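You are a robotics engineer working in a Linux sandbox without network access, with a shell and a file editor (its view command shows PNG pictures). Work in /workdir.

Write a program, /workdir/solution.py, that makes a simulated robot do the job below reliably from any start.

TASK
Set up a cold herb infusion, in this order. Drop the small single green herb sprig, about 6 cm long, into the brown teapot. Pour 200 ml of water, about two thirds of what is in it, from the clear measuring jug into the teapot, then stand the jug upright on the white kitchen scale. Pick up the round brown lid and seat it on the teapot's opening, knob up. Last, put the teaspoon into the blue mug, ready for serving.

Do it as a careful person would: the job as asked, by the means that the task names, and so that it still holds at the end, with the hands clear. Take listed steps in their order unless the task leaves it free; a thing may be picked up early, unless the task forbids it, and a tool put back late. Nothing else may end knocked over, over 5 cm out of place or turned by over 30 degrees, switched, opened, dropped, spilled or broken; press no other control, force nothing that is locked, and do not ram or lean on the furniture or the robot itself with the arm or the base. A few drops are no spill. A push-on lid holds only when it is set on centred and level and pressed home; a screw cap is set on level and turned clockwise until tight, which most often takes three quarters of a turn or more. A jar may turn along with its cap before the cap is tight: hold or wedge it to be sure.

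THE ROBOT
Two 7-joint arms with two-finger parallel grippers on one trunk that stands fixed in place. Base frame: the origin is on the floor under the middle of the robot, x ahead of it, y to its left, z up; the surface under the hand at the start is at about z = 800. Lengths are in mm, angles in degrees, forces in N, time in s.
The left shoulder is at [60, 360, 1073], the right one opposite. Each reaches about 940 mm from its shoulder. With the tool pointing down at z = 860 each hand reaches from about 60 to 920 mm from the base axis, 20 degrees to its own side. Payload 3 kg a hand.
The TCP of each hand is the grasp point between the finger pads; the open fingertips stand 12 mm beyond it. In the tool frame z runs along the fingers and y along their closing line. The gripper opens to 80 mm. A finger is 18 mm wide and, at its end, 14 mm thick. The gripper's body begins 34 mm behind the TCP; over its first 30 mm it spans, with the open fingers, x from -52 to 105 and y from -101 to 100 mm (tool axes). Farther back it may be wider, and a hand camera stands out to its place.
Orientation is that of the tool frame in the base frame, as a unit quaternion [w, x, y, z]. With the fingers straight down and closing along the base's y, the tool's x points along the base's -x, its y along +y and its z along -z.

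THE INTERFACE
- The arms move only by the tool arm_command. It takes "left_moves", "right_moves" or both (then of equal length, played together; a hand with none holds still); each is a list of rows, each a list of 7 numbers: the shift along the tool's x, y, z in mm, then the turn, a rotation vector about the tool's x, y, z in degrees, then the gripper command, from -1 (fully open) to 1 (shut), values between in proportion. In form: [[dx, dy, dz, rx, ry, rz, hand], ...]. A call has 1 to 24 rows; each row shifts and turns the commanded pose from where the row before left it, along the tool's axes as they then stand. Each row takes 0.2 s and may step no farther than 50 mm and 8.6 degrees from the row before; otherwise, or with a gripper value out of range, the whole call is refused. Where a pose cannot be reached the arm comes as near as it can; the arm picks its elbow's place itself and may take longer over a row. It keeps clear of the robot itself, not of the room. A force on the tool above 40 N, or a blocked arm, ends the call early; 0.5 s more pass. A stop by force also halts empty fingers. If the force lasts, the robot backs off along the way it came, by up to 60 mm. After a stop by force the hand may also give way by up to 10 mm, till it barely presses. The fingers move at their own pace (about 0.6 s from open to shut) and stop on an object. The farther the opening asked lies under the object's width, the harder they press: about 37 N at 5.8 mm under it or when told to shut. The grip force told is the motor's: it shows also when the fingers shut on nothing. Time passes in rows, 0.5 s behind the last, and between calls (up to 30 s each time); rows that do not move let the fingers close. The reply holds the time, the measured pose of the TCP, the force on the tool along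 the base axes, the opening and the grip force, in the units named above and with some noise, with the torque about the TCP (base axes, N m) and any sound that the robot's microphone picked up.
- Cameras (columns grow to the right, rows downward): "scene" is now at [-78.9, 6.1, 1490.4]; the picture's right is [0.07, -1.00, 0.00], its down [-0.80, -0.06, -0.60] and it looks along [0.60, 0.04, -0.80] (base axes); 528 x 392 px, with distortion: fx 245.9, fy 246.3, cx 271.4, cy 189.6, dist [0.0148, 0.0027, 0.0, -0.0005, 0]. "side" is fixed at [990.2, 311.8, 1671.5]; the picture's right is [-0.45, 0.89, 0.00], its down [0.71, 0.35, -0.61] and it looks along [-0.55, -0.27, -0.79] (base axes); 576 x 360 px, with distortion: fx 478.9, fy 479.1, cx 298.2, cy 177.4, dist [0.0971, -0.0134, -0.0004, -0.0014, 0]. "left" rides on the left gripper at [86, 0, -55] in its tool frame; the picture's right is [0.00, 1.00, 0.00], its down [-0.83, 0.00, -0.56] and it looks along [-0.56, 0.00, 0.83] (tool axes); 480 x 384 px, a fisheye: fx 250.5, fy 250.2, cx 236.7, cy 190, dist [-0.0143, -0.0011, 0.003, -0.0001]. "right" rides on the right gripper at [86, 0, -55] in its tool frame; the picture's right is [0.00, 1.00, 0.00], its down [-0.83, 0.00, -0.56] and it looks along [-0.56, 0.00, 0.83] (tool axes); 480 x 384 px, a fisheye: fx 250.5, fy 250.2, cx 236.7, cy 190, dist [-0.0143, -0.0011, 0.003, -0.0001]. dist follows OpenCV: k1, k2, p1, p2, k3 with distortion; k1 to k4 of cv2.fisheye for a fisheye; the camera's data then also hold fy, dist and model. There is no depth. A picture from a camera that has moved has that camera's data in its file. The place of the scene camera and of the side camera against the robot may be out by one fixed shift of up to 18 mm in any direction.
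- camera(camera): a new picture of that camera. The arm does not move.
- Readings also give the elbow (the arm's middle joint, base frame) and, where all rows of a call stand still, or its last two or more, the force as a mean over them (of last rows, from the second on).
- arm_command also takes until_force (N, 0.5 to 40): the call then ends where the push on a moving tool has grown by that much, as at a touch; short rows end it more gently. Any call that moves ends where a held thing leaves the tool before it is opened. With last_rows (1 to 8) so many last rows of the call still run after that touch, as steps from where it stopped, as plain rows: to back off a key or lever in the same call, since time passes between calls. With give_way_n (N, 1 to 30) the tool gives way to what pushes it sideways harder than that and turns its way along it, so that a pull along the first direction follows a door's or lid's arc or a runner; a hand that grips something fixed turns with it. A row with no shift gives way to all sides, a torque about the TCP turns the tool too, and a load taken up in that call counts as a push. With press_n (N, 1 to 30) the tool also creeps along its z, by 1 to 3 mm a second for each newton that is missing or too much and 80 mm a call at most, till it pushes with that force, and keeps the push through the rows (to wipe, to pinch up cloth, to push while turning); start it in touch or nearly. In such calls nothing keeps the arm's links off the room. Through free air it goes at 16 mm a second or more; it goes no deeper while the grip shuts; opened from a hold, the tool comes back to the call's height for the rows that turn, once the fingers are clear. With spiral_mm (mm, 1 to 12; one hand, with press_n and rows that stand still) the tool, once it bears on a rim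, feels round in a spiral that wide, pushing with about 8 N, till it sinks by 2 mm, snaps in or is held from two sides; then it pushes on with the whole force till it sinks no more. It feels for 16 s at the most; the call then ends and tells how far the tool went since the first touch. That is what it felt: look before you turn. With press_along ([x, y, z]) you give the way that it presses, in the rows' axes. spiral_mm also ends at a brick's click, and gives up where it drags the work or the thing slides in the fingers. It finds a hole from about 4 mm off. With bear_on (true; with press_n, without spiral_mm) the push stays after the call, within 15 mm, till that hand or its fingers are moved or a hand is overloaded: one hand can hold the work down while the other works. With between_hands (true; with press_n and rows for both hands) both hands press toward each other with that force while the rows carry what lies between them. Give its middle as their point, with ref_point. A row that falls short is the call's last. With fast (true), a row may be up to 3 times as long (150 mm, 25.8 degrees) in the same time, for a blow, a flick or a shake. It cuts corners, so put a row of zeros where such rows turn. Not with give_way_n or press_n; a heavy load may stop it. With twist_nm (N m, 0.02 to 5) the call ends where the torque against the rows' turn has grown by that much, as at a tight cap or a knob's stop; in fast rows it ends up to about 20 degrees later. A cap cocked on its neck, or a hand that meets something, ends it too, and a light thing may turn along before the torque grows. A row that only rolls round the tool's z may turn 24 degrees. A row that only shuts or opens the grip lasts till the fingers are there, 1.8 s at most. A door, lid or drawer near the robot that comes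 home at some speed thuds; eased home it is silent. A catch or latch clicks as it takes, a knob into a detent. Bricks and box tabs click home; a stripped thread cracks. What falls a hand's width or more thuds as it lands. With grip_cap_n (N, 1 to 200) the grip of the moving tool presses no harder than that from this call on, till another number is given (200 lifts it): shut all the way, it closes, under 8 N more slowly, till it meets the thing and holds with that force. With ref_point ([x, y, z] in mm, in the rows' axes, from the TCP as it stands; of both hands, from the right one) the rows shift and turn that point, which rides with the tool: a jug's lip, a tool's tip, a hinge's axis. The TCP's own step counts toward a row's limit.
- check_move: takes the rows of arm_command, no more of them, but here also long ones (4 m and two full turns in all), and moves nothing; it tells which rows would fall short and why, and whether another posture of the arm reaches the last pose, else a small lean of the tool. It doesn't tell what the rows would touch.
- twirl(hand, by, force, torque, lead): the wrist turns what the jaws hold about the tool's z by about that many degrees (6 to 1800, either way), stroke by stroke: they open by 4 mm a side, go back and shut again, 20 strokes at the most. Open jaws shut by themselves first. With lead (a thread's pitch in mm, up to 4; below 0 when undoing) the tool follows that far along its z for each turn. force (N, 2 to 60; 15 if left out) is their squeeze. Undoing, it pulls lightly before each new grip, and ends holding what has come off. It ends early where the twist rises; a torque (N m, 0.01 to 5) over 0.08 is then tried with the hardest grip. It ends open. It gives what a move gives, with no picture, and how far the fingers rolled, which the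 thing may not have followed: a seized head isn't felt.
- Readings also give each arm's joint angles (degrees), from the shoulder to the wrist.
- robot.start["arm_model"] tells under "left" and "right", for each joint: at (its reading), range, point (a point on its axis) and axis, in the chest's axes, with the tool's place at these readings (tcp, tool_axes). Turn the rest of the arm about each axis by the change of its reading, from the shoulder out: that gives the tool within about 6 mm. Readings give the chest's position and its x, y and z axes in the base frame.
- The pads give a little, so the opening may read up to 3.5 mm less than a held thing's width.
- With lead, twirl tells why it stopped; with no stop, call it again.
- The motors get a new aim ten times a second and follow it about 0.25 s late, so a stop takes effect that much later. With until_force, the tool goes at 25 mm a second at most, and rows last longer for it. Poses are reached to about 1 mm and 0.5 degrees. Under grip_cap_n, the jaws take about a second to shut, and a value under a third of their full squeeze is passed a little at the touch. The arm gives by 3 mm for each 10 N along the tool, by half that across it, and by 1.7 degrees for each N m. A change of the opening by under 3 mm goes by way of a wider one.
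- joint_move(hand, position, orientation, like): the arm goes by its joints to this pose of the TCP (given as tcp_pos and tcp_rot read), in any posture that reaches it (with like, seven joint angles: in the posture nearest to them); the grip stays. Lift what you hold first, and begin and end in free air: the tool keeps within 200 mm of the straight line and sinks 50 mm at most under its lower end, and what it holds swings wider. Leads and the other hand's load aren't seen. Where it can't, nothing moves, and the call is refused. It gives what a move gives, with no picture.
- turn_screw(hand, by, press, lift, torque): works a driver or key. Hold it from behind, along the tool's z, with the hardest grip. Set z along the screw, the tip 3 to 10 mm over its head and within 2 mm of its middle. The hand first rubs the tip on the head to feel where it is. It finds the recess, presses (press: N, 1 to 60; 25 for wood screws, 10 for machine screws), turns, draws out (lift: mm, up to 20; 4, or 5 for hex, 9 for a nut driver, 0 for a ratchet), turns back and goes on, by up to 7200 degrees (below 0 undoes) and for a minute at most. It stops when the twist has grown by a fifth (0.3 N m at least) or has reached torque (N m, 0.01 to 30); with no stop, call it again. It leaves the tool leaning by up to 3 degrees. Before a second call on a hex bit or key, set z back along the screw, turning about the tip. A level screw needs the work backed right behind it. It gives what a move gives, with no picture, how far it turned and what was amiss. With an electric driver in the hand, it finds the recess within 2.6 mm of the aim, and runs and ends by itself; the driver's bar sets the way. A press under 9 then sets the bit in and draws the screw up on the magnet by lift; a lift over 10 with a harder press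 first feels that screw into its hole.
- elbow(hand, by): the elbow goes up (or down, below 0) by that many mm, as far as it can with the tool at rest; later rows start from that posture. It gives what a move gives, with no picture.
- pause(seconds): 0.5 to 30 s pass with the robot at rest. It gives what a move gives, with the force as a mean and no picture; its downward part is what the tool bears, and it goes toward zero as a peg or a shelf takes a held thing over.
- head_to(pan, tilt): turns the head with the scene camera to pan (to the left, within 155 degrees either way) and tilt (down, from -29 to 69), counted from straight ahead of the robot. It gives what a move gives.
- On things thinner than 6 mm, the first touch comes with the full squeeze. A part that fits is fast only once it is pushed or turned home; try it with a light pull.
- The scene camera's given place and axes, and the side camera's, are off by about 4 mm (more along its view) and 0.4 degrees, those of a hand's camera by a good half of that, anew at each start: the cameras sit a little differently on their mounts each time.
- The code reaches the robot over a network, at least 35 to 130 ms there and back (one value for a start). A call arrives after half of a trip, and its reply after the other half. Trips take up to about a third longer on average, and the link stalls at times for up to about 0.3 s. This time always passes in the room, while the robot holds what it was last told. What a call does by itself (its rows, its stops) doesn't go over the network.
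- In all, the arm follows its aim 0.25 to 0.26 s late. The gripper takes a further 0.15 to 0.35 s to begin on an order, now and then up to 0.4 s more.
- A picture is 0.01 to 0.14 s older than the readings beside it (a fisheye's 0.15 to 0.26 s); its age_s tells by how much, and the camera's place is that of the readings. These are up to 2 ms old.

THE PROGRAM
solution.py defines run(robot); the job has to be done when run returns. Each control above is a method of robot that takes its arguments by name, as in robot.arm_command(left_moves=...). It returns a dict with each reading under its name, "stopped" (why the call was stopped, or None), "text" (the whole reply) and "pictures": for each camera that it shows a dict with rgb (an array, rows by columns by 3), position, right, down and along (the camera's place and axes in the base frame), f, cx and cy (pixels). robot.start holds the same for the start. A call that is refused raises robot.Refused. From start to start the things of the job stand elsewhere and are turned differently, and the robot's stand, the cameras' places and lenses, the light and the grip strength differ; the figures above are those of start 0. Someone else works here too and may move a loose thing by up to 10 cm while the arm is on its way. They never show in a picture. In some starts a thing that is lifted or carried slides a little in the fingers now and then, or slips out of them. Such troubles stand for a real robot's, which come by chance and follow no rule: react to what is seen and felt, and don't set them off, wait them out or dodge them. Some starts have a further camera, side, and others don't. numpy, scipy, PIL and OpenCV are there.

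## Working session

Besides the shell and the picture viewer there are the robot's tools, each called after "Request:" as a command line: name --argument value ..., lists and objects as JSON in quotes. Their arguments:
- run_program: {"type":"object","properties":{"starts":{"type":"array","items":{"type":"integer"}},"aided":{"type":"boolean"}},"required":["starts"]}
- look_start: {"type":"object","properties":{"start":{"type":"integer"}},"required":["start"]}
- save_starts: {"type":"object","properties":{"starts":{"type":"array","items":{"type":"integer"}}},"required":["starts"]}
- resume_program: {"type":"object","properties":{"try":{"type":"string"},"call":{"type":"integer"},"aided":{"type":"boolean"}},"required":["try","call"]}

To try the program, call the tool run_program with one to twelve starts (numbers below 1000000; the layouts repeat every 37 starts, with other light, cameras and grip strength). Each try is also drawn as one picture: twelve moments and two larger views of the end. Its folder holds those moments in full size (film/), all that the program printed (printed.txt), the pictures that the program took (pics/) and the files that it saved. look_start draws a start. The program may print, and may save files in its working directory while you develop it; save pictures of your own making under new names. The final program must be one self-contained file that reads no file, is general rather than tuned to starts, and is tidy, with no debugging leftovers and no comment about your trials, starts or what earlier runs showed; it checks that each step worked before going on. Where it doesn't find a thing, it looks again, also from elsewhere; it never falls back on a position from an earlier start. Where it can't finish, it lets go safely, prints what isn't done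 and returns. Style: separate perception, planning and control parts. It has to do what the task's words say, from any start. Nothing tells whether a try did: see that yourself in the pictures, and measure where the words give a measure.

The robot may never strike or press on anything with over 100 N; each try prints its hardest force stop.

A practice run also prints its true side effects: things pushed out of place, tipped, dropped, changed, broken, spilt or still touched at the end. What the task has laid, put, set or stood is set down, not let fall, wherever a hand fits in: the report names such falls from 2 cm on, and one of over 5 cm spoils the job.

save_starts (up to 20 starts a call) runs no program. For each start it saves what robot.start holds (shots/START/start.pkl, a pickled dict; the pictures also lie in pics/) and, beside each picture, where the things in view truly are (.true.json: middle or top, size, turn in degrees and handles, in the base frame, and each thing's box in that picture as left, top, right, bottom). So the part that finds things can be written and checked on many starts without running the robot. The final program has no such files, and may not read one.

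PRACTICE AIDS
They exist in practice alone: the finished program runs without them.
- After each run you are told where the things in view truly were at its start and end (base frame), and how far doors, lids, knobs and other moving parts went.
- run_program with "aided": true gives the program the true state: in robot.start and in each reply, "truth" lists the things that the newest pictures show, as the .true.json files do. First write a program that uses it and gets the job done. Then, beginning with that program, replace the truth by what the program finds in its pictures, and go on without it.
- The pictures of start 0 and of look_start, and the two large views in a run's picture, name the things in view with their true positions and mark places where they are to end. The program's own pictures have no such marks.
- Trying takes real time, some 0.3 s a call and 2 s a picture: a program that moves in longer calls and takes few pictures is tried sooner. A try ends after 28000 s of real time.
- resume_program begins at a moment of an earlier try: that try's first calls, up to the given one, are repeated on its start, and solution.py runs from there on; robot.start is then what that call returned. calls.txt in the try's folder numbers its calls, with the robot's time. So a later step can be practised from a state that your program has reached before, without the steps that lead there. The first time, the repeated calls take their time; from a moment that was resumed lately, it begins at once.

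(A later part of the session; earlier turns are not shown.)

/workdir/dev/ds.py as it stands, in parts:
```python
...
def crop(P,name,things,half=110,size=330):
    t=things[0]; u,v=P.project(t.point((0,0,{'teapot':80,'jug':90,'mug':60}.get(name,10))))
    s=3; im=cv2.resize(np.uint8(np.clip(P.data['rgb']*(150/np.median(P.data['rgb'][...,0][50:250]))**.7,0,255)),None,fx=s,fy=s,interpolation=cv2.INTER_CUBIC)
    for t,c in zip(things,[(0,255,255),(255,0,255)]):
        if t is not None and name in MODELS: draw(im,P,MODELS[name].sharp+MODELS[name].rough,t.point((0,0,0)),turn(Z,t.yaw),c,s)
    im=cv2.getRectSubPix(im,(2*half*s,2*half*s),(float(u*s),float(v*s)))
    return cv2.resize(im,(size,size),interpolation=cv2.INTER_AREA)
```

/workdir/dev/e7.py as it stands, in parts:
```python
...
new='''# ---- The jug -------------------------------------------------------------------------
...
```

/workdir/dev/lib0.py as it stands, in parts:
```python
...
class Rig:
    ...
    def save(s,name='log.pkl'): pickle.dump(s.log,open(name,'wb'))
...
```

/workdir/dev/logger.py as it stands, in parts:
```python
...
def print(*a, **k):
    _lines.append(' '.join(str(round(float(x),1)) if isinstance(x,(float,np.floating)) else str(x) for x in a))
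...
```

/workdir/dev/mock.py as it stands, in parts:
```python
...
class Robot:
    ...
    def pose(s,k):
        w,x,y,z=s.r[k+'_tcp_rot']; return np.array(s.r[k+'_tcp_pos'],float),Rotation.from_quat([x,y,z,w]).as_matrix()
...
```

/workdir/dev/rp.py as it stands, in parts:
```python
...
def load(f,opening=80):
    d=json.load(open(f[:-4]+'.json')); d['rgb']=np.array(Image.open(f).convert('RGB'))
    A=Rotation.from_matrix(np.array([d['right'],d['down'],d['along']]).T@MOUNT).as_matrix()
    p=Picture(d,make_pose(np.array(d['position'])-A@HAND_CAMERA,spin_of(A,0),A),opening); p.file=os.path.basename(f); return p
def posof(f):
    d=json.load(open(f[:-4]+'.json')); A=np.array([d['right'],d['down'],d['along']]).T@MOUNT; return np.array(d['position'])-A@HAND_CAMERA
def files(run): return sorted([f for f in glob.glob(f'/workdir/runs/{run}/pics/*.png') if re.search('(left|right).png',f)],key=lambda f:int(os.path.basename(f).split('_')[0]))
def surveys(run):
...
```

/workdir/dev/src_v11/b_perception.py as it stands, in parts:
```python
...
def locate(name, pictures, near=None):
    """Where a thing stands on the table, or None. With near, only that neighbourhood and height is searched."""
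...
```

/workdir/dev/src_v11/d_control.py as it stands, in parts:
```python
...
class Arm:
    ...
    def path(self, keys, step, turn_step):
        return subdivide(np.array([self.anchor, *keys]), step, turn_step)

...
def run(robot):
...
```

Request:
run_program --starts '[393,394,395,396,397,398,399,400,401,402,403,406]'

```text
start 393: the program ran to its end; ended at 479 s after 274 calls; force stops 0; side effects: none; picture: runs/049_start393/film.png
truly, at the start (base frame, mm): marjoram sprig middle [391.0, 110.0, 806.0], turned -63.0 degrees; teapot middle [646.0, 0.0, 859.0], turned 0.0 degrees; measuring jug middle [578.0, 189.0, 872.0], turned -74.0 degrees; kitchen scale pan top [528.0, 400.0, 818.0], turned -90.0 degrees; teapot lid middle [412.0, 9.0, 820.0], turned 80.0 degrees; teaspoon middle [440.0, -318.0, 807.0], turned -68.0 degrees; mug middle [567.0, -293.0, 847.0], turned -143.0 degrees; lemon sign middle [794.0, 260.0, 928.0], turned -84.0 degrees; bottle cap middle [753.0, 349.0, 913.0], turned 162.0 degrees; rose sign middle [833.0, 172.0, 929.0], turned -90.0 degrees; bottle cap middle [708.0, 405.0, 913.0], turned 3.0 degrees; rose jar clasp middle [754.0, 162.0, 910.0], turned to 9.0 degrees (shut 184.0, open 9.0); bottle cap middle [747.0, 391.0, 894.0], turned 108.0 degrees; dropper cap middle [795.0, 348.0, 875.0], turned 160.0 degrees; dropper cap middle [705.0, 447.0, 875.0], turned -117.0 degrees; bottle cap middle [822.0, 381.0, 913.0], turned 175.0 degrees
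truly, at the end (base frame, mm): marjoram sprig middle [669.0, -16.0, 834.0], turned -47.0 degrees; teapot middle [646.0, 0.0, 859.0], turned 0.0 degrees; measuring jug middle [525.0, 388.0, 890.0], turned -135.0 degrees; kitchen scale pan top [528.0, 400.0, 818.0], turned -90.0 degrees; teapot lid middle [649.0, 0.0, 929.0], turned 84.0 degrees; teaspoon middle [584.0, -271.0, 866.0], turned -106.0 degrees; mug middle [567.0, -293.0, 847.0], turned -143.0 degrees; bottle cap middle [708.0, 405.0, 913.0], turned 3.0 degrees; dropper cap middle [705.0, 447.0, 875.0], turned -117.0 degrees; kitchen scale middle [510.0, 400.0, 809.0], turned -90.0 degrees; flour scoop middle [560.0, -455.0, 821.0], turned 174.0 degrees; dropper cap middle [733.0, 472.0, 875.0], turned -134.0 degrees; kitchen scale tare button middle [424.0, 345.0, 819.0], slid to -0.0 (shut 0.0, open 2.0); dropper cap middle [745.0, 430.0, 875.0], turned 73.0 degrees; bottle cap middle [753.0, 349.0, 913.0], turned 162.0 degrees; bottle cap middle [747.0, 391.0, 894.0], turned 108.0 degrees
truly, parts that move: rose jar clasp turns from 184 (shut) to 9 (open) degrees: 9 at the start, 9 to 9 on the way, 9 at the end; kitchen scale tare button slides from 0 (shut) to 2 (open) mm: -0 at the start, -0 to -0 on the way, -0 at the end; chamomile jar clasp turns from 184 (shut) to 9 (open) degrees: 9 at the start, 9 to 9 on the way, 9 at the end; rose jar lid turns from 0 (shut) to 221 (open) degrees: 221 at the start, 221 to 221 on the way, 221 at the end; bottle drawer slides from 0 (shut) to 310 (open) mm: 0 at the start, 0 to 0 on the way, 0 at the end; packing drawer slides from 0 (shut) to 310 (open) mm: 0 at the start, 0 to 0 on the way, 0 at the end
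The scale shows 264 g: about 196 ml have left the jug.
All four steps are done.

start 394: the program ran to its end; ended at 567 s after 324 calls; force stops 0; side effects: none; picture: runs/049_start394/film.png
truly, at the start (base frame, mm): marjoram sprig middle [401.0, 188.0, 806.0], turned -56.0 degrees; teapot middle [646.0, 0.0, 859.0], turned 0.0 degrees; measuring jug middle [631.0, 187.0, 872.0], turned 35.0 degrees; kitchen scale pan top [528.0, 400.0, 818.0], turned -90.0 degrees; teapot lid middle [438.0, -80.0, 820.0], turned 64.0 degrees; teaspoon middle [634.0, -211.0, 807.0], turned 156.0 degrees; mug middle [558.0, -333.0, 847.0], turned -1.0 degrees; kitchen scale tare button middle [424.0, 345.0, 819.0], slid to -0.0 (shut 0.0, open 2.0); flour scoop middle [560.0, -455.0, 821.0], turned 174.0 degrees; ramekin middle [760.0, -250.0, 823.0], turned -90.0 degrees; bottle cap middle [707.0, 405.0, 913.0], turned 3.0 degrees; lemon sign middle [794.0, 260.0, 928.0], turned -84.0 degrees; kitchen scale middle [510.0, 400.0, 809.0], turned -90.0 degrees; bottle cap middle [753.0, 349.0, 913.0], turned 162.0 degrees; bottle cap middle [900.0, -320.0, 906.0], turned -90.0 degrees; dip dish middle [770.0, -380.0, 815.0], turned -90.0 degrees
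truly, at the end (base frame, mm): marjoram sprig middle [657.0, -9.0, 834.0], turned 19.0 degrees; teapot middle [646.0, 0.0, 859.0], turned 0.0 degrees; measuring jug middle [524.0, 385.0, 890.0], turned -123.0 degrees; kitchen scale pan top [528.0, 400.0, 818.0], turned -90.0 degrees; teapot lid middle [647.0, 1.0, 929.0], turned 65.0 degrees; teaspoon middle [529.0, -333.0, 865.0], turned 2.0 degrees; mug middle [558.0, -333.0, 847.0], turned -1.0 degrees; bottle cap middle [707.0, 405.0, 913.0], turned 3.0 degrees; dropper cap middle [705.0, 447.0, 875.0], turned -117.0 degrees; kitchen scale middle [510.0, 400.0, 809.0], turned -90.0 degrees; flour scoop middle [560.0, -455.0, 821.0], turned 174.0 degrees; dropper cap middle [733.0, 473.0, 875.0], turned -134.0 degrees; kitchen scale tare button middle [424.0, 345.0, 819.0], slid to -0.0 (shut 0.0, open 2.0); bottle cap middle [753.0, 349.0, 913.0], turned 162.0 degrees; dropper cap middle [745.0, 430.0, 875.0], turned 73.0 degrees; bottle cap middle [747.0, 391.0, 894.0], turned 108.0 degrees
truly, parts that move: kitchen scale tare button slides from 0 (shut) to 2 (open) mm: -0 at the start, -0 to -0 on the way, -0 at the end; rose jar clasp turns from 184 (shut) to 9 (open) degrees: 9 at the start, 9 to 9 on the way, 9 at the end; chamomile jar clasp turns from 184 (shut) to 9 (open) degrees: 9 at the start, 9 to 9 on the way, 9 at the end; rose jar lid turns from 0 (shut) to 221 (open) degrees: 221 at the start, 221 to 221 on the way, 221 at the end; wire lever turns from 34 (shut) to 0 (open) degrees: 0 at the start, 0 to 0 on the way, 0 at the end; bottle drawer slides from 0 (shut) to 310 (open) mm: 0 at the start, 0 to 0 on the way, 0 at the end; packing drawer slides from 0 (shut) to 310 (open) mm: 0 at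 the start, 0 to 0 on the way, 0 at the end
The scale shows 263 g: about 197 ml have left the jug.
All four steps are done.

start 395: the program ran to its end; ended at 553 s after 318 calls; force stops 0; side effects: none; picture: runs/049_start395/film.png
truly, at the start (base frame, mm): marjoram sprig middle [438.0, 220.0, 806.0], turned 28.0 degrees; teapot middle [646.0, 0.0, 859.0], turned 0.0 degrees; measuring jug middle [560.0, 195.0, 872.0], turned -90.0 degrees; kitchen scale pan top [528.0, 400.0, 818.0], turned -90.0 degrees; teapot lid middle [424.0, 7.0, 820.0], turned -100.0 degrees; teaspoon middle [568.0, -202.0, 807.0], turned 131.0 degrees; mug middle [587.0, -335.0, 847.0], turned -169.0 degrees; bottle cap middle [707.0, 405.0, 913.0], turned 3.0 degrees; bottle cap middle [753.0, 349.0, 913.0], turned 162.0 degrees; lemon sign middle [794.0, 260.0, 928.0], turned -84.0 degrees; dropper cap middle [705.0, 447.0, 875.0], turned -117.0 degrees; bottle cap middle [747.0, 391.0, 894.0], turned 108.0 degrees; dropper cap middle [745.0, 430.0, 875.0], turned 73.0 degrees; dropper cap middle [733.0, 473.0, 875.0], turned -134.0 degrees; bottle cap middle [795.0, 409.0, 904.0], turned -161.0 degrees; oil bottle middle [782.0, 448.0, 904.0], turned -161.0 degrees
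truly, at the end (base frame, mm): marjoram sprig middle [659.0, -8.0, 834.0], turned -63.0 degrees; teapot middle [646.0, 0.0, 859.0], turned 0.0 degrees; measuring jug middle [518.0, 389.0, 890.0], turned -134.0 degrees; kitchen scale pan top [528.0, 400.0, 818.0], turned -90.0 degrees; teapot lid middle [649.0, -1.0, 929.0], turned -69.0 degrees; teaspoon middle [607.0, -322.0, 865.0], turned -105.0 degrees; mug middle [587.0, -335.0, 847.0], turned -169.0 degrees; bottle cap middle [707.0, 405.0, 913.0], turned 3.0 degrees; dropper cap middle [705.0, 447.0, 875.0], turned -117.0 degrees; kitchen scale middle [510.0, 400.0, 809.0], turned -90.0 degrees; flour scoop middle [560.0, -455.0, 821.0], turned 174.0 degrees; dropper cap middle [733.0, 473.0, 875.0], turned -134.0 degrees; kitchen scale tare button middle [424.0, 345.0, 819.0], slid to -0.0 (shut 0.0, open 2.0); dropper cap middle [745.0, 430.0, 875.0], turned 73.0 degrees; bottle cap middle [753.0, 349.0, 913.0], turned 162.0 degrees; bottle cap middle [747.0, 391.0, 894.0], turned 108.0 degrees
truly, parts that move: kitchen scale tare button slides from 0 (shut) to 2 (open) mm: -0 at the start, -0 to -0 on the way, -0 at the end; rose jar clasp turns from 184 (shut) to 9 (open) degrees: 9 at the start, 9 to 9 on the way, 9 at the end; chamomile jar clasp turns from 184 (shut) to 9 (open) degrees: 9 at the start, 9 to 9 on the way, 9 at the end; rose jar lid turns from 0 (shut) to 221 (open) degrees: 221 at the start, 221 to 221 on the way, 221 at the end; bottle drawer slides from 0 (shut) to 310 (open) mm: 0 at the start, 0 to 0 on the way, 0 at the end; packing drawer slides from 0 (shut) to 310 (open) mm: 0 at the start, 0 to 0 on the way, 0 at the end; wire lever turns from 34 (shut) to 0 (open) degrees: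 0 at the start, 0 to 0 on the way, 0 at the end
The scale shows 256 g: about 204 ml have left the jug.
Setback: the fingers missed the lid: they shut to 0.1 mm.
All four steps are done.

start 396: the program ran to its end; ended at 569 s after 324 calls; force stops 0; side effects: none; picture: runs/049_start396/film.png
truly, at the start (base frame, mm): marjoram sprig middle [401.0, 145.0, 806.0], turned 143.0 degrees; teapot middle [646.0, 50.0, 859.0], turned 0.0 degrees; measuring jug middle [632.0, 252.0, 872.0], turned -15.0 degrees; kitchen scale pan top [528.0, 450.0, 818.0], turned -90.0 degrees; teapot lid middle [404.0, -17.0, 820.0], turned -180.0 degrees; teaspoon middle [431.0, -237.0, 807.0], turned -92.0 degrees; mug middle [541.0, -126.0, 847.0], turned 33.0 degrees; bottle cap middle [707.0, 455.0, 913.0], turned 3.0 degrees; lemon sign middle [794.0, 310.0, 928.0], turned -84.0 degrees; bottle cap middle [753.0, 399.0, 913.0], turned 162.0 degrees; dropper cap middle [705.0, 497.0, 875.0], turned -117.0 degrees; bottle cap middle [747.0, 441.0, 894.0], turned 108.0 degrees; dropper cap middle [745.0, 480.0, 875.0], turned 73.0 degrees; rose jar clasp middle [754.0, 212.0, 910.0], turned to 9.0 degrees (shut 184.0, open 9.0); dropper cap middle [795.0, 398.0, 875.0], turned 160.0 degrees; oil bottle middle [707.0, 455.0, 863.0], turned 3.0 degrees
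truly, at the end (base frame, mm): marjoram sprig middle [645.0, 35.0, 834.0], turned 95.0 degrees; teapot middle [646.0, 50.0, 859.0], turned 0.0 degrees; measuring jug middle [519.0, 439.0, 890.0], turned -134.0 degrees; kitchen scale pan top [528.0, 450.0, 818.0], turned -90.0 degrees; teapot lid middle [649.0, 51.0, 929.0], turned -180.0 degrees; teaspoon middle [526.0, -122.0, 867.0], turned -92.0 degrees; mug middle [541.0, -126.0, 847.0], turned 34.0 degrees; bottle cap middle [707.0, 455.0, 913.0], turned 3.0 degrees; dropper cap middle [705.0, 497.0, 875.0], turned -117.0 degrees; kitchen scale middle [510.0, 450.0, 809.0], turned -90.0 degrees; kitchen scale tare button middle [424.0, 395.0, 819.0], slid to -0.0 (shut 0.0, open 2.0); bottle cap middle [753.0, 399.0, 913.0], turned 162.0 degrees; flour scoop middle [560.0, -405.0, 821.0], turned 174.0 degrees; bottle cap middle [747.0, 441.0, 894.0], turned 108.0 degrees; dropper cap middle [745.0, 480.0, 875.0], turned 73.0 degrees; dropper cap middle [733.0, 523.0, 875.0], turned -134.0 degrees
truly, parts that move: rose jar clasp turns from 184 (shut) to 9 (open) degrees: 9 at the start, 9 to 9 on the way, 9 at the end; kitchen scale tare button slides from 0 (shut) to 2 (open) mm: -0 at the start, -0 to -0 on the way, -0 at the end; chamomile jar clasp turns from 184 (shut) to 9 (open) degrees: 9 at the start, 9 to 9 on the way, 9 at the end; rose jar lid turns from 0 (shut) to 221 (open) degrees: 221 at the start, 221 to 221 on the way, 221 at the end; bottle drawer slides from 0 (shut) to 310 (open) mm: 0 at the start, 0 to 0 on the way, 0 at the end; packing drawer slides from 0 (shut) to 310 (open) mm: 0 at the start, 0 to 0 on the way, 0 at the end
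The scale shows 263 g: about 197 ml have left the jug.
All four steps are done.

start 397: the program ran to its end; ended at 649 s after 369 calls; force stops 0; side effects: none; picture: runs/049_start397/film.png
truly, at the start (base frame, mm): marjoram sprig middle [436.0, 292.0, 806.0], turned 104.0 degrees; teapot middle [696.0, 50.0, 859.0], turned 0.0 degrees; measuring jug middle [682.0, 217.0, 872.0], turned -9.0 degrees; kitchen scale pan top [578.0, 450.0, 818.0], turned -90.0 degrees; teapot lid middle [491.0, 138.0, 820.0], turned -90.0 degrees; teaspoon middle [642.0, -141.0, 807.0], turned 91.0 degrees; mug middle [520.0, -227.0, 847.0], turned 2.0 degrees; kitchen scale tare button middle [474.0, 395.0, 819.0], slid to -0.0 (shut 0.0, open 2.0); kitchen scale middle [560.0, 450.0, 809.0], turned -90.0 degrees; bottle cap middle [758.0, 455.0, 913.0], turned 3.0 degrees; lemon sign middle [844.0, 310.0, 928.0], turned -84.0 degrees; rose jar clasp middle [804.0, 212.0, 910.0], turned to 9.0 degrees (shut 184.0, open 9.0); bottle cap middle [803.0, 399.0, 913.0], turned 162.0 degrees
truly, at the end (base frame, mm): marjoram sprig middle [717.0, 54.0, 834.0], turned 105.0 degrees; teapot middle [696.0, 50.0, 859.0], turned 0.0 degrees; measuring jug middle [573.0, 439.0, 890.0], turned -133.0 degrees; kitchen scale pan top [578.0, 450.0, 818.0], turned -90.0 degrees; teapot lid middle [699.0, 49.0, 929.0], turned -85.0 degrees; teaspoon middle [503.0, -215.0, 866.0], turned -91.0 degrees; mug middle [520.0, -226.0, 847.0], turned 2.0 degrees; kitchen scale tare button middle [474.0, 395.0, 819.0], slid to -0.0 (shut 0.0, open 2.0); kitchen scale middle [560.0, 450.0, 809.0], turned -90.0 degrees; bottle cap middle [758.0, 455.0, 913.0], turned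 3.0 degrees; flour scoop middle [610.0, -405.0, 821.0], turned 174.0 degrees; dropper cap middle [755.0, 497.0, 875.0], turned -117.0 degrees; bottle cap middle [803.0, 399.0, 913.0], turned 162.0 degrees; bottle cap middle [797.0, 441.0, 894.0], turned 108.0 degrees; dropper cap middle [783.0, 522.0, 875.0], turned -134.0 degrees; dropper cap middle [795.0, 480.0, 875.0], turned 73.0 degrees
truly, parts that move: kitchen scale tare button slides from 0 (shut) to 2 (open) mm: -0 at the start, -0 to -0 on the way, -0 at the end; rose jar clasp turns from 184 (shut) to 9 (open) degrees: 9 at the start, 9 to 9 on the way, 9 at the end; rose jar lid turns from 0 (shut) to 221 (open) degrees: 221 at the start, 221 to 221 on the way, 221 at the end; chamomile jar clasp turns from 184 (shut) to 9 (open) degrees: 9 at the start, 9 to 9 on the way, 9 at the end; bottle drawer slides from 0 (shut) to 310 (open) mm: 0 at the start, 0 to 0 on the way, 0 at the end; packing drawer slides from 0 (shut) to 310 (open) mm: 0 at the start, 0 to 0 on the way, 0 at the end
The scale shows 263 g: about 197 ml have left the jug.
Setback: the spoon is no longer in the hand.
All four steps are done.

start 398: the program ran to its end; ended at 799 s after 418 calls; force stops 0; side effects: none; picture: runs/049_start398/film.png
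truly, at the start (base frame, mm): marjoram sprig middle [456.0, 108.0, 806.0], turned 79.0 degrees; teapot middle [646.0, 50.0, 859.0], turned 0.0 degrees; measuring jug middle [450.0, 251.0, 872.0], turned -87.0 degrees; kitchen scale pan top [528.0, 450.0, 818.0], turned -90.0 degrees; teapot lid middle [432.0, -17.0, 820.0], turned 73.0 degrees; teaspoon middle [562.0, -193.0, 807.0], turned -179.0 degrees; mug middle [554.0, -291.0, 847.0], turned -7.0 degrees; lemon sign middle [794.0, 310.0, 928.0], turned -84.0 degrees; bottle cap middle [707.0, 455.0, 913.0], turned 3.0 degrees; rose jar clasp middle [754.0, 212.0, 910.0], turned to 9.0 degrees (shut 184.0, open 9.0); bottle cap middle [753.0, 399.0, 913.0], turned 162.0 degrees; rose sign middle [833.0, 223.0, 929.0], turned -90.0 degrees; ramekin middle [760.0, -200.0, 823.0], turned -90.0 degrees; bottle cap middle [900.0, -270.0, 906.0], turned -90.0 degrees; bottle cap middle [747.0, 441.0, 894.0], turned 108.0 degrees; dropper cap middle [705.0, 497.0, 875.0], turned -117.0 degrees
truly, at the end (base frame, mm): marjoram sprig middle [658.0, 89.0, 834.0], turned 177.0 degrees; teapot middle [646.0, 50.0, 859.0], turned 0.0 degrees; measuring jug middle [525.0, 442.0, 890.0], turned -135.0 degrees; kitchen scale pan top [528.0, 450.0, 818.0], turned -90.0 degrees; teapot lid middle [649.0, 49.0, 929.0], turned 73.0 degrees; teaspoon middle [533.0, -277.0, 866.0], turned -93.0 degrees; mug middle [554.0, -291.0, 847.0], turned -7.0 degrees; bottle cap middle [707.0, 455.0, 913.0], turned 3.0 degrees; dropper cap middle [705.0, 497.0, 875.0], turned -117.0 degrees; kitchen scale middle [510.0, 450.0, 809.0], turned -90.0 degrees; kitchen scale tare button middle [424.0, 395.0, 819.0], slid to -0.0 (shut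 0.0, open 2.0); flour scoop middle [560.0, -405.0, 821.0], turned 174.0 degrees; bottle cap middle [753.0, 399.0, 913.0], turned 162.0 degrees; bottle cap middle [747.0, 441.0, 894.0], turned 108.0 degrees; dropper cap middle [745.0, 480.0, 875.0], turned 73.0 degrees; dropper cap middle [733.0, 523.0, 875.0], turned -134.0 degrees
truly, parts that move: rose jar clasp turns from 184 (shut) to 9 (open) degrees: 9 at the start, 9 to 9 on the way, 9 at the end; kitchen scale tare button slides from 0 (shut) to 2 (open) mm: -0 at the start, -0 to -0 on the way, -0 at the end; chamomile jar clasp turns from 184 (shut) to 9 (open) degrees: 9 at the start, 9 to 9 on the way, 9 at the end; rose jar lid turns from 0 (shut) to 221 (open) degrees: 221 at the start, 221 to 221 on the way, 221 at the end; bottle drawer slides from 0 (shut) to 310 (open) mm: 0 at the start, 0 to 0 on the way, 0 at the end; packing drawer slides from 0 (shut) to 310 (open) mm: 0 at the start, 0 to 0 on the way, 0 at the end; wire lever turns from 34 (shut) to 0 (open) degrees: 0 at the start, 0 to 0 on the way, 0 at the end
The scale shows 279 g: about 181 ml have left the jug.
The scale shows 264 g: about 196 ml have left the jug.
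All four steps are done.

start 399: the program ran to its end; ended at 487 s after 275 calls; force stops 0; side effects: none; picture: runs/049_start399/film.png
truly, at the start (base frame, mm): marjoram sprig middle [355.0, 164.0, 806.0], turned -136.0 degrees; teapot middle [596.0, 50.0, 859.0], turned 0.0 degrees; measuring jug middle [587.0, 258.0, 872.0], turned 17.0 degrees; kitchen scale pan top [478.0, 450.0, 818.0], turned -90.0 degrees; teapot lid middle [384.0, 36.0, 820.0], turned -149.0 degrees; teaspoon middle [466.0, -163.0, 807.0], turned 46.0 degrees; mug middle [575.0, -293.0, 847.0], turned -12.0 degrees; lemon sign middle [744.0, 310.0, 928.0], turned -84.0 degrees; rose sign middle [783.0, 223.0, 929.0], turned -90.0 degrees; bottle cap middle [703.0, 399.0, 913.0], turned 162.0 degrees; rose jar clasp middle [704.0, 212.0, 910.0], turned to 9.0 degrees (shut 184.0, open 9.0); bottle cap middle [657.0, 455.0, 913.0], turned 3.0 degrees; bottle cap middle [697.0, 441.0, 894.0], turned 108.0 degrees; dropper cap middle [745.0, 398.0, 875.0], turned 160.0 degrees; dropper cap middle [655.0, 497.0, 875.0], turned -117.0 degrees; dropper cap middle [695.0, 480.0, 875.0], turned 73.0 degrees
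truly, at the end (base frame, mm): marjoram sprig middle [611.0, 67.0, 834.0], turned -117.0 degrees; teapot middle [596.0, 50.0, 859.0], turned 0.0 degrees; measuring jug middle [471.0, 437.0, 890.0], turned -133.0 degrees; kitchen scale pan top [478.0, 450.0, 818.0], turned -90.0 degrees; teapot lid middle [600.0, 50.0, 929.0], turned -149.0 degrees; teaspoon middle [562.0, -282.0, 864.0], turned -119.0 degrees; mug middle [575.0, -293.0, 847.0], turned -12.0 degrees; bottle cap middle [657.0, 455.0, 913.0], turned 3.0 degrees; dropper cap middle [655.0, 497.0, 875.0], turned -117.0 degrees; bottle cap middle [703.0, 399.0, 913.0], turned 162.0 degrees; bottle cap middle [697.0, 441.0, 894.0], turned 108.0 degrees; dropper cap middle [695.0, 480.0, 875.0], turned 73.0 degrees; lemon sign middle [744.0, 310.0, 928.0], turned -84.0 degrees; dropper cap middle [683.0, 523.0, 875.0], turned -134.0 degrees; flour scoop middle [510.0, -405.0, 821.0], turned 174.0 degrees; oil bottle middle [657.0, 455.0, 863.0], turned 3.0 degrees
truly, parts that move: rose jar clasp turns from 184 (shut) to 9 (open) degrees: 9 at the start, 9 to 9 on the way, 9 at the end; kitchen scale tare button slides from 0 (shut) to 2 (open) mm: -0 at the start, -0 to -0 on the way, -0 at the end; chamomile jar clasp turns from 184 (shut) to 9 (open) degrees: 9 at the start, 9 to 9 on the way, 9 at the end; rose jar lid turns from 0 (shut) to 221 (open) degrees: 221 at the start, 221 to 221 on the way, 221 at the end; wire lever turns from 34 (shut) to 0 (open) degrees: 0 at the start, 0 to 0 on the way, 0 at the end; bottle stopper turns from 0 (shut) to 115 (open) degrees: 0 at the start, 0 to 0 on the way, 0 at the end; bottle drawer slides from 0 (shut) to 310 (open) mm: 0 at the start, 0 to 0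 on the way, 0 at the end; packing drawer slides from 0 (shut) to 310 (open) mm: 0 at the start, 0 to 0 on the way, 0 at the end
The scale shows 261 g: about 199 ml have left the jug.
All four steps are done.

start 400: the program ran to its end; ended at 539 s after 319 calls; force stops 0; side effects: none; picture: runs/049_start400/film.png
truly, at the start (base frame, mm): marjoram sprig middle [416.0, -152.0, 806.0], turned -101.0 degrees; teapot middle [646.0, -50.0, 859.0], turned 0.0 degrees; measuring jug middle [610.0, 137.0, 872.0], turned -68.0 degrees; kitchen scale pan top [528.0, 350.0, 818.0], turned -90.0 degrees; teapot lid middle [436.0, 88.0, 820.0], turned 52.0 degrees; teaspoon middle [485.0, -333.0, 807.0], turned 79.0 degrees; mug middle [608.0, -209.0, 847.0], turned -29.0 degrees; bottle cap middle [707.0, 355.0, 913.0], turned 3.0 degrees; lemon sign middle [794.0, 210.0, 928.0], turned -84.0 degrees; bottle cap middle [753.0, 299.0, 913.0], turned 162.0 degrees; dropper cap middle [705.0, 397.0, 875.0], turned -117.0 degrees; bottle cap middle [747.0, 341.0, 894.0], turned 108.0 degrees; dropper cap middle [745.0, 380.0, 875.0], turned 73.0 degrees; rose jar clasp middle [754.0, 112.0, 910.0], turned to 9.0 degrees (shut 184.0, open 9.0); dropper cap middle [733.0, 422.0, 875.0], turned -134.0 degrees; dropper cap middle [795.0, 298.0, 875.0], turned 160.0 degrees
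truly, at the end (base frame, mm): marjoram sprig middle [656.0, -76.0, 833.0], turned -119.0 degrees; teapot middle [646.0, -50.0, 859.0], turned 0.0 degrees; measuring jug middle [523.0, 339.0, 890.0], turned -123.0 degrees; kitchen scale pan top [528.0, 350.0, 818.0], turned -90.0 degrees; teapot lid middle [650.0, -51.0, 929.0], turned 60.0 degrees; teaspoon middle [600.0, -188.0, 867.0], turned -121.0 degrees; mug middle [608.0, -209.0, 847.0], turned -29.0 degrees; bottle cap middle [707.0, 355.0, 913.0], turned 3.0 degrees; dropper cap middle [705.0, 397.0, 875.0], turned -117.0 degrees; dropper cap middle [733.0, 422.0, 875.0], turned -134.0 degrees; kitchen scale middle [510.0, 350.0, 809.0], turned -90.0 degrees; dropper cap middle [745.0, 380.0, 875.0], turned 73.0 degrees; flour scoop middle [560.0, -505.0, 821.0], turned 174.0 degrees; bottle cap middle [747.0, 341.0, 894.0], turned 108.0 degrees; kitchen scale tare button middle [424.0, 295.0, 819.0], slid to -0.0 (shut 0.0, open 2.0); bottle cap middle [753.0, 299.0, 913.0], turned 162.0 degrees
truly, parts that move: rose jar clasp turns from 184 (shut) to 9 (open) degrees: 9 at the start, 9 to 9 on the way, 9 at the end; kitchen scale tare button slides from 0 (shut) to 2 (open) mm: -0 at the start, -0 to -0 on the way, -0 at the end; chamomile jar clasp turns from 184 (shut) to 9 (open) degrees: 9 at the start, 9 to 9 on the way, 9 at the end; lavender jar clasp turns from 184 (shut) to 9 (open) degrees: 9 at the start, 9 to 9 on the way, 9 at the end; bottle drawer slides from 0 (shut) to 310 (open) mm: 0 at the start, 0 to 0 on the way, 0 at the end; packing drawer slides from 0 (shut) to 310 (open) mm: 0 at the start, 0 to 0 on the way, 0 at the end; rose jar lid turns from 0 (shut) to 221 (open) degrees: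 221 at the start, 221 to 221 on the way, 221 at the end
The scale shows 269 g: about 191 ml have left the jug.
Setback: the lid is no longer in the hand.
All four steps are done.

start 401: the program ran to its end; ended at 508 s after 281 calls; force stops 0; side effects: none; picture: runs/049_start401/film.png
truly, at the start (base frame, mm): marjoram sprig middle [493.0, 147.0, 806.0], turned 106.0 degrees; teapot middle [696.0, 0.0, 859.0], turned 0.0 degrees; measuring jug middle [663.0, 197.0, 872.0], turned -95.0 degrees; kitchen scale pan top [578.0, 400.0, 818.0], turned -90.0 degrees; teapot lid middle [506.0, -54.0, 820.0], turned -170.0 degrees; teaspoon middle [503.0, -155.0, 807.0], turned -8.0 degrees; mug middle [521.0, -290.0, 847.0], turned 48.0 degrees; kitchen scale tare button middle [474.0, 345.0, 819.0], slid to -0.0 (shut 0.0, open 2.0); kitchen scale middle [560.0, 400.0, 809.0], turned -90.0 degrees; bottle cap middle [757.0, 405.0, 913.0], turned 3.0 degrees; lemon sign middle [844.0, 260.0, 928.0], turned -84.0 degrees; rose jar clasp middle [804.0, 162.0, 910.0], turned to 9.0 degrees (shut 184.0, open 9.0); bottle cap middle [803.0, 349.0, 913.0], turned 162.0 degrees
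truly, at the end (base frame, mm): marjoram sprig middle [699.0, 22.0, 834.0], turned 140.0 degrees; teapot middle [696.0, 0.0, 859.0], turned 0.0 degrees; measuring jug middle [575.0, 386.0, 890.0], turned -122.0 degrees; kitchen scale pan top [578.0, 400.0, 818.0], turned -90.0 degrees; teapot lid middle [700.0, -2.0, 929.0], turned -167.0 degrees; teaspoon middle [509.0, -287.0, 868.0], turned -91.0 degrees; mug middle [521.0, -290.0, 847.0], turned 47.0 degrees; kitchen scale tare button middle [474.0, 345.0, 819.0], slid to -0.0 (shut 0.0, open 2.0); kitchen scale middle [560.0, 400.0, 809.0], turned -90.0 degrees; bottle cap middle [757.0, 405.0, 913.0], turned 3.0 degrees; flour scoop middle [610.0, -455.0, 821.0], turned 174.0 degrees; dropper cap middle [755.0, 447.0, 875.0], turned -117.0 degrees; dropper cap middle [783.0, 473.0, 875.0], turned -134.0 degrees; dropper cap middle [795.0, 430.0, 875.0], turned 73.0 degrees; bottle cap middle [803.0, 349.0, 913.0], turned 162.0 degrees; bottle cap middle [797.0, 391.0, 894.0], turned 108.0 degrees
truly, parts that move: kitchen scale tare button slides from 0 (shut) to 2 (open) mm: -0 at the start, -0 to -0 on the way, -0 at the end; rose jar clasp turns from 184 (shut) to 9 (open) degrees: 9 at the start, 9 to 9 on the way, 9 at the end; chamomile jar clasp turns from 184 (shut) to 9 (open) degrees: 9 at the start, 9 to 9 on the way, 9 at the end; rose jar lid turns from 0 (shut) to 221 (open) degrees: 221 at the start, 221 to 221 on the way, 221 at the end; bottle drawer slides from 0 (shut) to 310 (open) mm: 0 at the start, 0 to 0 on the way, 0 at the end; packing drawer slides from 0 (shut) to 310 (open) mm: 0 at the start, 0 to 0 on the way, 0 at the end
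The scale shows 264 g: about 196 ml have left the jug.
All four steps are done.

start 402: the program ran to its end; ended at 846 s after 490 calls; force stops 0; side effects: none; picture: runs/049_start402/film.png
truly, at the start (base frame, mm): marjoram sprig middle [454.0, 80.0, 806.0], turned 114.0 degrees; teapot middle [696.0, 50.0, 859.0], turned 0.0 degrees; measuring jug middle [651.0, 213.0, 872.0], turned 170.0 degrees; kitchen scale pan top [578.0, 450.0, 818.0], turned -90.0 degrees; teapot lid middle [488.0, -18.0, 820.0], turned 3.0 degrees; teaspoon middle [603.0, -180.0, 807.0], turned 117.0 degrees; mug middle [492.0, -212.0, 847.0], turned 95.0 degrees; ramekin middle [810.0, -200.0, 823.0], turned -90.0 degrees; kitchen scale tare button middle [474.0, 395.0, 819.0], slid to -0.0 (shut 0.0, open 2.0); bottle cap middle [950.0, -270.0, 906.0], turned -90.0 degrees; lemon sign middle [844.0, 310.0, 928.0], turned -84.0 degrees; bottle cap middle [758.0, 455.0, 913.0], turned 3.0 degrees; flour scoop middle [610.0, -405.0, 821.0], turned 174.0 degrees; rose jar clasp middle [804.0, 212.0, 910.0], turned to 9.0 degrees (shut 184.0, open 9.0); dip dish middle [820.0, -330.0, 815.0], turned -90.0 degrees
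truly, at the end (base frame, mm): marjoram sprig middle [715.0, 59.0, 834.0], turned -49.0 degrees; teapot middle [696.0, 49.0, 859.0], turned -2.0 degrees; measuring jug middle [572.0, 440.0, 890.0], turned -132.0 degrees; kitchen scale pan top [578.0, 450.0, 818.0], turned -90.0 degrees; teapot lid middle [699.0, 49.0, 929.0], turned -25.0 degrees; teaspoon middle [478.0, -224.0, 867.0], turned -30.0 degrees; mug middle [492.0, -212.0, 847.0], turned 95.0 degrees; kitchen scale tare button middle [474.0, 395.0, 819.0], slid to -0.0 (shut 0.0, open 2.0); kitchen scale middle [560.0, 450.0, 809.0], turned -90.0 degrees; bottle cap middle [758.0, 455.0, 913.0], turned 3.0 degrees; flour scoop middle [610.0, -405.0, 821.0], turned 174.0 degrees; dropper cap middle [755.0, 497.0, 875.0], turned -117.0 degrees; bottle cap middle [803.0, 399.0, 913.0], turned 162.0 degrees; bottle cap middle [797.0, 441.0, 894.0], turned 108.0 degrees; dropper cap middle [783.0, 522.0, 875.0], turned -134.0 degrees; dropper cap middle [795.0, 480.0, 875.0], turned 73.0 degrees
truly, parts that move: kitchen scale tare button slides from 0 (shut) to 2 (open) mm: -0 at the start, -0 to -0 on the way, -0 at the end; rose jar clasp turns from 184 (shut) to 9 (open) degrees: 9 at the start, 9 to 9 on the way, 9 at the end; chamomile jar clasp turns from 184 (shut) to 9 (open) degrees: 9 at the start, 9 to 9 on the way, 9 at the end; rose jar lid turns from 0 (shut) to 221 (open) degrees: 221 at the start, 221 to 221 on the way, 221 at the end; bottle drawer slides from 0 (shut) to 310 (open) mm: 0 at the start, 0 to 0 on the way, 0 at the end; packing drawer slides from 0 (shut) to 310 (open) mm: 0 at the start, 0 to 0 on the way, 0 at the end
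The scale shows 266 g: about 194 ml have left the jug.
Setback: the spoon is no longer in the hand.
Setback: the spoon is no longer in the hand.
Setback: the spoon is no longer in the hand.
All four steps are done.

start 403: the program ran to its end; ended at 636 s after 365 calls; force stops 0; side effects: none; picture: runs/049_start403/film.png
truly, at the start (base frame, mm): marjoram sprig middle [341.0, 218.0, 806.0], turned 91.0 degrees; teapot middle [596.0, 0.0, 859.0], turned 0.0 degrees; measuring jug middle [557.0, 184.0, 872.0], turned -87.0 degrees; kitchen scale pan top [478.0, 400.0, 818.0], turned -90.0 degrees; teapot lid middle [407.0, 16.0, 820.0], turned 83.0 degrees; teaspoon middle [377.0, -186.0, 807.0], turned -6.0 degrees; mug middle [489.0, -297.0, 847.0], turned 10.0 degrees; lemon sign middle [744.0, 260.0, 928.0], turned -84.0 degrees; bottle cap middle [658.0, 405.0, 913.0], turned 3.0 degrees; bottle cap middle [703.0, 349.0, 913.0], turned 162.0 degrees; bottle cap middle [697.0, 391.0, 894.0], turned 108.0 degrees; dropper cap middle [655.0, 447.0, 875.0], turned -117.0 degrees; dropper cap middle [695.0, 430.0, 875.0], turned 73.0 degrees; bottle stopper middle [815.0, 558.0, 1065.0], turned to 0.0 degrees (shut 0.0, open 115.0); bottle cap middle [772.0, 381.0, 913.0], turned 175.0 degrees; dropper cap middle [745.0, 348.0, 875.0], turned 160.0 degrees
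truly, at the end (base frame, mm): marjoram sprig middle [603.0, -3.0, 833.0], turned -147.0 degrees; teapot middle [596.0, 0.0, 859.0], turned 0.0 degrees; measuring jug middle [466.0, 391.0, 890.0], turned -134.0 degrees; kitchen scale pan top [478.0, 400.0, 818.0], turned -90.0 degrees; teapot lid middle [600.0, 0.0, 929.0], turned 81.0 degrees; teaspoon middle [465.0, -284.0, 869.0], turned -72.0 degrees; mug middle [489.0, -297.0, 847.0], turned 10.0 degrees; bottle cap middle [658.0, 405.0, 913.0], turned 3.0 degrees; dropper cap middle [655.0, 447.0, 875.0], turned -117.0 degrees; dropper cap middle [683.0, 472.0, 875.0], turned -134.0 degrees; bottle cap middle [703.0, 349.0, 913.0], turned 162.0 degrees; dropper cap middle [695.0, 430.0, 875.0], turned 73.0 degrees; bottle cap middle [697.0, 391.0, 894.0], turned 108.0 degrees; oil bottle middle [732.0, 447.0, 904.0], turned -161.0 degrees; oil bottle middle [658.0, 405.0, 863.0], turned 3.0 degrees; flour scoop middle [510.0, -455.0, 821.0], turned 174.0 degrees
truly, parts that move: bottle stopper turns from 0 (shut) to 115 (open) degrees: 0 at the start, 0 to 0 on the way, 0 at the end; rose jar clasp turns from 184 (shut) to 9 (open) degrees: 9 at the start, 9 to 9 on the way, 9 at the end; kitchen scale tare button slides from 0 (shut) to 2 (open) mm: -0 at the start, -0 to -0 on the way, -0 at the end; chamomile jar clasp turns from 184 (shut) to 9 (open) degrees: 9 at the start, 9 to 9 on the way, 9 at the end; rose jar lid turns from 0 (shut) to 221 (open) degrees: 221 at the start, 221 to 221 on the way, 221 at the end; wire lever turns from 34 (shut) to 0 (open) degrees: 0 at the start, 0 to 0 on the way, 0 at the end; bottle drawer slides from 0 (shut) to 310 (open) mm: 0 at the start, 0 to 0 on the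 way, 0 at the end; packing drawer slides from 0 (shut) to 310 (open) mm: 0 at the start, 0 to 0 on the way, 0 at the end
The scale shows 271 g: about 189 ml have left the jug.
Setback: the fingers missed the lid: they shut to 0.0 mm.
All four steps are done.

start 406: the program ran to its end; ended at 588 s after 324 calls; force stops 0; side effects: none; picture: runs/049_start406/film.png
truly, at the start (base frame, mm): marjoram sprig middle [386.0, 281.0, 806.0], turned 128.0 degrees; teapot middle [596.0, 50.0, 859.0], turned 0.0 degrees; measuring jug middle [571.0, 239.0, 872.0], turned 76.0 degrees; kitchen scale pan top [478.0, 450.0, 818.0], turned -90.0 degrees; teapot lid middle [394.0, 33.0, 820.0], turned -119.0 degrees; teaspoon middle [359.0, -194.0, 807.0], turned 64.0 degrees; mug middle [497.0, -134.0, 847.0], turned -89.0 degrees; bottle cap middle [657.0, 455.0, 913.0], turned 3.0 degrees; kitchen scale tare button middle [374.0, 395.0, 819.0], slid to -0.0 (shut 0.0, open 2.0); lemon sign middle [744.0, 310.0, 928.0], turned -84.0 degrees; bottle cap middle [703.0, 399.0, 913.0], turned 162.0 degrees; rose jar clasp middle [704.0, 212.0, 910.0], turned to 9.0 degrees (shut 184.0, open 9.0); kitchen scale middle [460.0, 450.0, 809.0], turned -90.0 degrees; dropper cap middle [655.0, 497.0, 875.0], turned -117.0 degrees; bottle cap middle [697.0, 441.0, 894.0], turned 108.0 degrees; rose sign middle [783.0, 223.0, 929.0], turned -90.0 degrees
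truly, at the end (base frame, mm): marjoram sprig middle [592.0, 28.0, 833.0], turned -97.0 degrees; teapot middle [596.0, 50.0, 859.0], turned 0.0 degrees; measuring jug middle [475.0, 439.0, 890.0], turned -131.0 degrees; kitchen scale pan top [478.0, 450.0, 818.0], turned -90.0 degrees; teapot lid middle [599.0, 49.0, 929.0], turned -119.0 degrees; teaspoon middle [496.0, -104.0, 866.0], turned -89.0 degrees; mug middle [497.0, -134.0, 847.0], turned -89.0 degrees; bottle cap middle [657.0, 455.0, 913.0], turned 3.0 degrees; dropper cap middle [655.0, 497.0, 875.0], turned -117.0 degrees; bottle cap middle [703.0, 399.0, 913.0], turned 162.0 degrees; bottle cap middle [697.0, 441.0, 894.0], turned 108.0 degrees; lemon sign middle [744.0, 310.0, 928.0], turned -84.0 degrees; dropper cap middle [695.0, 480.0, 875.0], turned 73.0 degrees; dropper cap middle [683.0, 523.0, 875.0], turned -134.0 degrees; flour scoop middle [510.0, -405.0, 821.0], turned 174.0 degrees; oil bottle middle [657.0, 455.0, 863.0], turned 3.0 degrees
truly, parts that move: kitchen scale tare button slides from 0 (shut) to 2 (open) mm: -0 at the start, -0 to -0 on the way, -0 at the end; rose jar clasp turns from 184 (shut) to 9 (open) degrees: 9 at the start, 9 to 9 on the way, 9 at the end; chamomile jar clasp turns from 184 (shut) to 9 (open) degrees: 9 at the start, 9 to 9 on the way, 9 at the end; rose jar lid turns from 0 (shut) to 221 (open) degrees: 221 at the start, 221 to 221 on the way, 221 at the end; wire lever turns from 34 (shut) to 0 (open) degrees: 0 at the start, 0 to 0 on the way, 0 at the end; bottle stopper turns from 0 (shut) to 115 (open) degrees: 0 at the start, 0 to 0 on the way, 0 at the end; bottle drawer slides from 0 (shut) to 310 (open) mm: 0 at the start, 0 to 0 on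 the way, 0 at the end; packing drawer slides from 0 (shut) to 310 (open) mm: 0 at the start, 0 to 0 on the way, 0 at the end
The scale shows 267 g: about 193 ml have left the jug.
All four steps are done.
```

```bash
cd /workdir/dev
python3 - <<'E'
exec(open('rp.py').read())
from PIL import ImageDraw
R=sorted(glob.glob('/workdir/runs/049_*'))
S=Image.new('RGB',(640*3,400*4))
for i,r in enumerate(R):
    im=Image.open(glob.glob(r+'/film/11_*')[0]).convert('RGB')
    im.paste(Image.open(files(os.path.basename(r))[-1]).convert('RGB').crop((160,80,320,240)),(480,240))
    ImageDraw.Draw(im).text((5,5),r[-3:],fill='red')
    S.paste(im,(640*(i%3),400*(i//3)))
S.save('v2.png')
out=[]
for run,name in(('049_start402','spoon'),('049_start397','spoon')):
    SS=surveys(run)
    for S in SS[3:]:
        s=locate(name,[load(f) for f in S[::2]]); print(run,os.path.basename(S[0]),s and np.round(s))
    F=files(run)
    for f in F[F.index(SS[3][0]):]:
        if f in sum(SS,[]): continue
        print(f[-28:],load(f).pose.round())
        if run[-1]=='2' or posof(f)[2]<900: out.append(f)
S=Image.new('RGB',(384*5,307*((len(out)+4)//5)))
for i,f in enumerate(out):
    im=Image.open(f).convert('RGB').resize((384,307)); ImageDraw.Draw(im).text((5,5),f[-30:],fill='yellow'); S.paste(im,(384*(i%5),307*(i//5)))
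S.save('v.png')
E
tail -n +215 ../runs/049_start402/calls.txt | awk '{printf "%s:%s:%s ",$1,$2,substr($4,1,1)}'
```

```text
049_start402 243_left.png [ 601. -183.  116.  800.]
049_start402 295_left.png [ 622. -281.  226.  800.]
049_start402 342_left.png [ 675. -235.  196.  800.]
049_start402 387_left.png [ 689. -231.  193.  800.]
049_start402 436_left.png [ 621. -140.  115.  800.]
049_start402 486_left.png [ 615. -279.  206.  800.]
_start402/pics/272_right.png [ 625. -205. 1016.  -45.   -0.   12.    0.]
_start402/pics/276_right.png [ 612. -201.  877.  -48.   -0.   30.    0.]
_start402/pics/323_right.png [ 647. -257. 1014.   45.    0.   12.    0.]
_start402/pics/328_right.png [ 641. -266.  876.   45.    0.   30.   -0.]
_start402/pics/370_right.png [ 709. -227. 1016.   15.   -0.   12.   -0.]
_start402/pics/374_right.png [ 695. -229.  875.   18.    0.  -15.   -0.]
_start402/pics/415_right.png [ 656. -232. 1013.  180.   -0.   12.   -0.]
_start402/pics/419_right.png [ 708. -220.  874. -162.    0.   15.    0.]
_start402/pics/464_right.png [ 637. -168. 1014.  -60.   -0.   12.    0.]
_start402/pics/468_right.png [ 631. -158.  874.  -65.    0.   -0.    0.]
_start402/pics/514_right.png [ 646. -265. 1014.   30.    0.   12.   -0.]
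_start402/pics/518_right.png [ 642. -263.  877.   29.    0.   29.    0.]
_start402/pics/528_right.png [ 560. -161. 1050.  -15.    0.    0.    0.]
_start402/pics/538_right.png [ 458. -216. 1079.  150.   -0.   12.    0.]
049_start397 263_left.png [ 642. -143.   91.  800.]
049_start397 310_left.png [ 642. -170.   89.  800.]
049_start397 361_left.png [ 655. -303.  179.  800.]
_start397/pics/291_right.png [ 642. -110. 1015.   90.    0.   12.   -0.]
_start397/pics/296_right.png [ 644. -158.  875.   91.   -0.   -0.   -0.]
_start397/pics/338_right.png [ 642. -137. 1015.   90.   -0.   12.   -0.]
_start397/pics/343_right.png [ 642. -179.  877.   90.    0.   30.   -0.]
_start397/pics/389_right.png [ 687. -303. 1016.   -0.   -0.   12.   -0.]
_start397/pics/394_right.png [ 676. -302.  877.   -1.    0.   30.   -0.]
_start397/pics/403_right.png [ 567. -158. 1051.  -15.    0.   -0.    0.]
_start397/pics/413_right.png [ 501. -190. 1080.   90.   -0.   12.    0.]
215:373.6:p 216:373.7:c 217:376.1:a 218:377.6:a 219:378.7:p 220:378.8:c 221:379.9:a 222:381.0:p 223:381.2:c 224:382.8:a 225:383.9:p 226:384.0:c 227:385.1:a 228:386.2:p 229:386.3:c 230:388.8:a 231:396.0:a 232:398.4:a 233:399.5:p 234:399.6:c 235:402.4:a 236:407.2:a 237:408.4:p 238:408.5:c 239:411.2:a 240:415.1:a 241:417.3:a 242:418.9:a 243:420.7:a 244:423.2:a 245:428.8:a 246:431.4:a 247:435.7:a 248:437.3:a 249:439.4:j 250:442.6:a 251:444.0:a 252:446.0:j 253:447.4:a 254:448.6:p 255:448.7:c 256:450.5:a 257:451.6:p 258:451.7:c 259:454.1:a 260:455.2:p 261:455.3:c 262:457.1:a 263:458.2:p 264:458.4:c 265:461.6:a 266:463.0:a 267:464.1:p 268:464.2:c 269:465.2:a 270:466.4:p 271:466.5:c 272:468.1:a 273:469.2:p 274:469.4:c 275:470.5:a 276:471.6:p 277:471.8:c 278:475.0:a 279:480.9:a 280:483.8:a 281:484.9:p 282:485.0:c 283:487.2:a 284:492.1:a 285:493.2:p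 286:493.3:c 287:495.9:a 288:499.8:a 289:502.2:a 290:503.8:a 291:505.6:a 292:507.6:a 293:508.8:a 294:510.2:a 295:512.9:j 296:515.0:j 297:517.2:a 298:518.3:p 299:518.4:c 300:520.2:a 301:521.4:p 302:521.5:c 303:523.1:a 304:524.2:p 305:524.4:c 306:525.5:a 307:526.7:p 308:526.8:c 309:529.2:a 310:530.6:a 311:531.8:p 312:532.0:c 313:533.1:a 314:534.2:p 315:534.3:c 316:536.0:a 317:537.1:p 318:537.2:c 319:538.4:a 320:539.5:p 321:539.6:c 322:542.0:a 323:549.2:a 324:551.5:a 325:552.6:p 326:552.8:c 327:555.7:a 328:560.5:a 329:561.7:p 330:561.8:c 331:564.5:a 332:568.3:a 333:570.5:a 334:572.1:a 335:574.0:a 336:574.8:a 337:576.8:a 338:578.7:j 339:580.2:j 340:581.7:a 341:582.8:p 342:582.9:c 343:584.0:a 344:585.1:p 345:585.2:c 346:586.8:a 347:588.0:p 348:588.1:c 349:589.2:a 350:590.4:p 351:590.5:c 352:593.7:a 353:595.1:a 354:596.2:p 355:596.3:c 356:597.4:a 357:598.5:p 358:598.6:c 359:600.2:a 360:601.4:p 361:601.5:c 362:602.5:a 363:603.6:p 364:603.8:c 365:606.2:a 366:613.4:a 367:618.8:a 368:619.9:p 369:620.0:c 370:623.1:a 371:628.0:a 372:629.2:p 373:629.3:c 374:632.0:a 375:636.0:a 376:638.2:a 377:640.0:a 378:641.8:a 379:644.3:a 380:649.9:a 381:652.6:a 382:656.2:a 383:659.3:a 384:660.8:a 385:663.6:j 386:665.7:j 387:667.1:a 388:668.3:p 389:668.4:c 390:670.2:a 391:671.3:p 392:671.4:c 393:673.0:a 394:674.1:p 395:674.3:c 396:675.5:a 397:676.6:p 398:676.9:c 399:680.1:a 400:681.5:a 401:682.6:p 402:682.8:c 403:683.8:a 404:684.9:p 405:685.0:c 406:686.7:a 407:687.8:p 408:687.9:c 409:689.0:a 410:690.1:p 411:690.2:c 412:692.6:a 413:700.2:a 414:702.7:a 415:703.8:p 416:703.9:c 417:706.9:a 418:712.0:a 419:713.1:p 420:713.2:c 421:715.8:a 422:719.6:a 423:722.1:a 424:723.9:a 425:725.7:a 426:728.2:a 427:734.3:a 428:737.1:a 429:741.5:a 430:743.1:a 431:745.3:j 432:748.5:a 433:749.9:a 434:751.2:j 435:752.7:a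 436:753.8:p 437:753.9:c 438:755.0:a 439:756.1:p 440:756.2:c 441:757.9:a 442:759.0:p 443:759.1:c 444:760.3:a 445:761.4:p 446:761.5:c 447:764.8:a 448:766.2:a 449:767.3:p 450:767.4:c 451:768.6:a 452:769.7:p 453:769.8:c 454:771.5:a 455:772.6:p 456:772.7:c 457:774.6:a 458:775.7:p 459:775.9:c 460:779.1:a 461:785.4:a 462:787.5:a 463:788.7:p 464:788.8:c 465:790.9:a 466:795.7:a 467:796.8:p 468:796.9:c 469:799.8:a 470:803.8:a 471:806.2:a 472:807.8:a 473:809.6:a 474:812.0:a 475:814.7:a 476:815.8:p 477:815.9:c 478:821.7:a 479:823.3:a 480:828.7:a 481:831.2:a 482:832.6:a 483:835.0:a 484:836.2:a 485:838.2:a 486:839.4:p 487:839.5:c 488:840.5:a 489:844.0:j 490:846.1:j 
```

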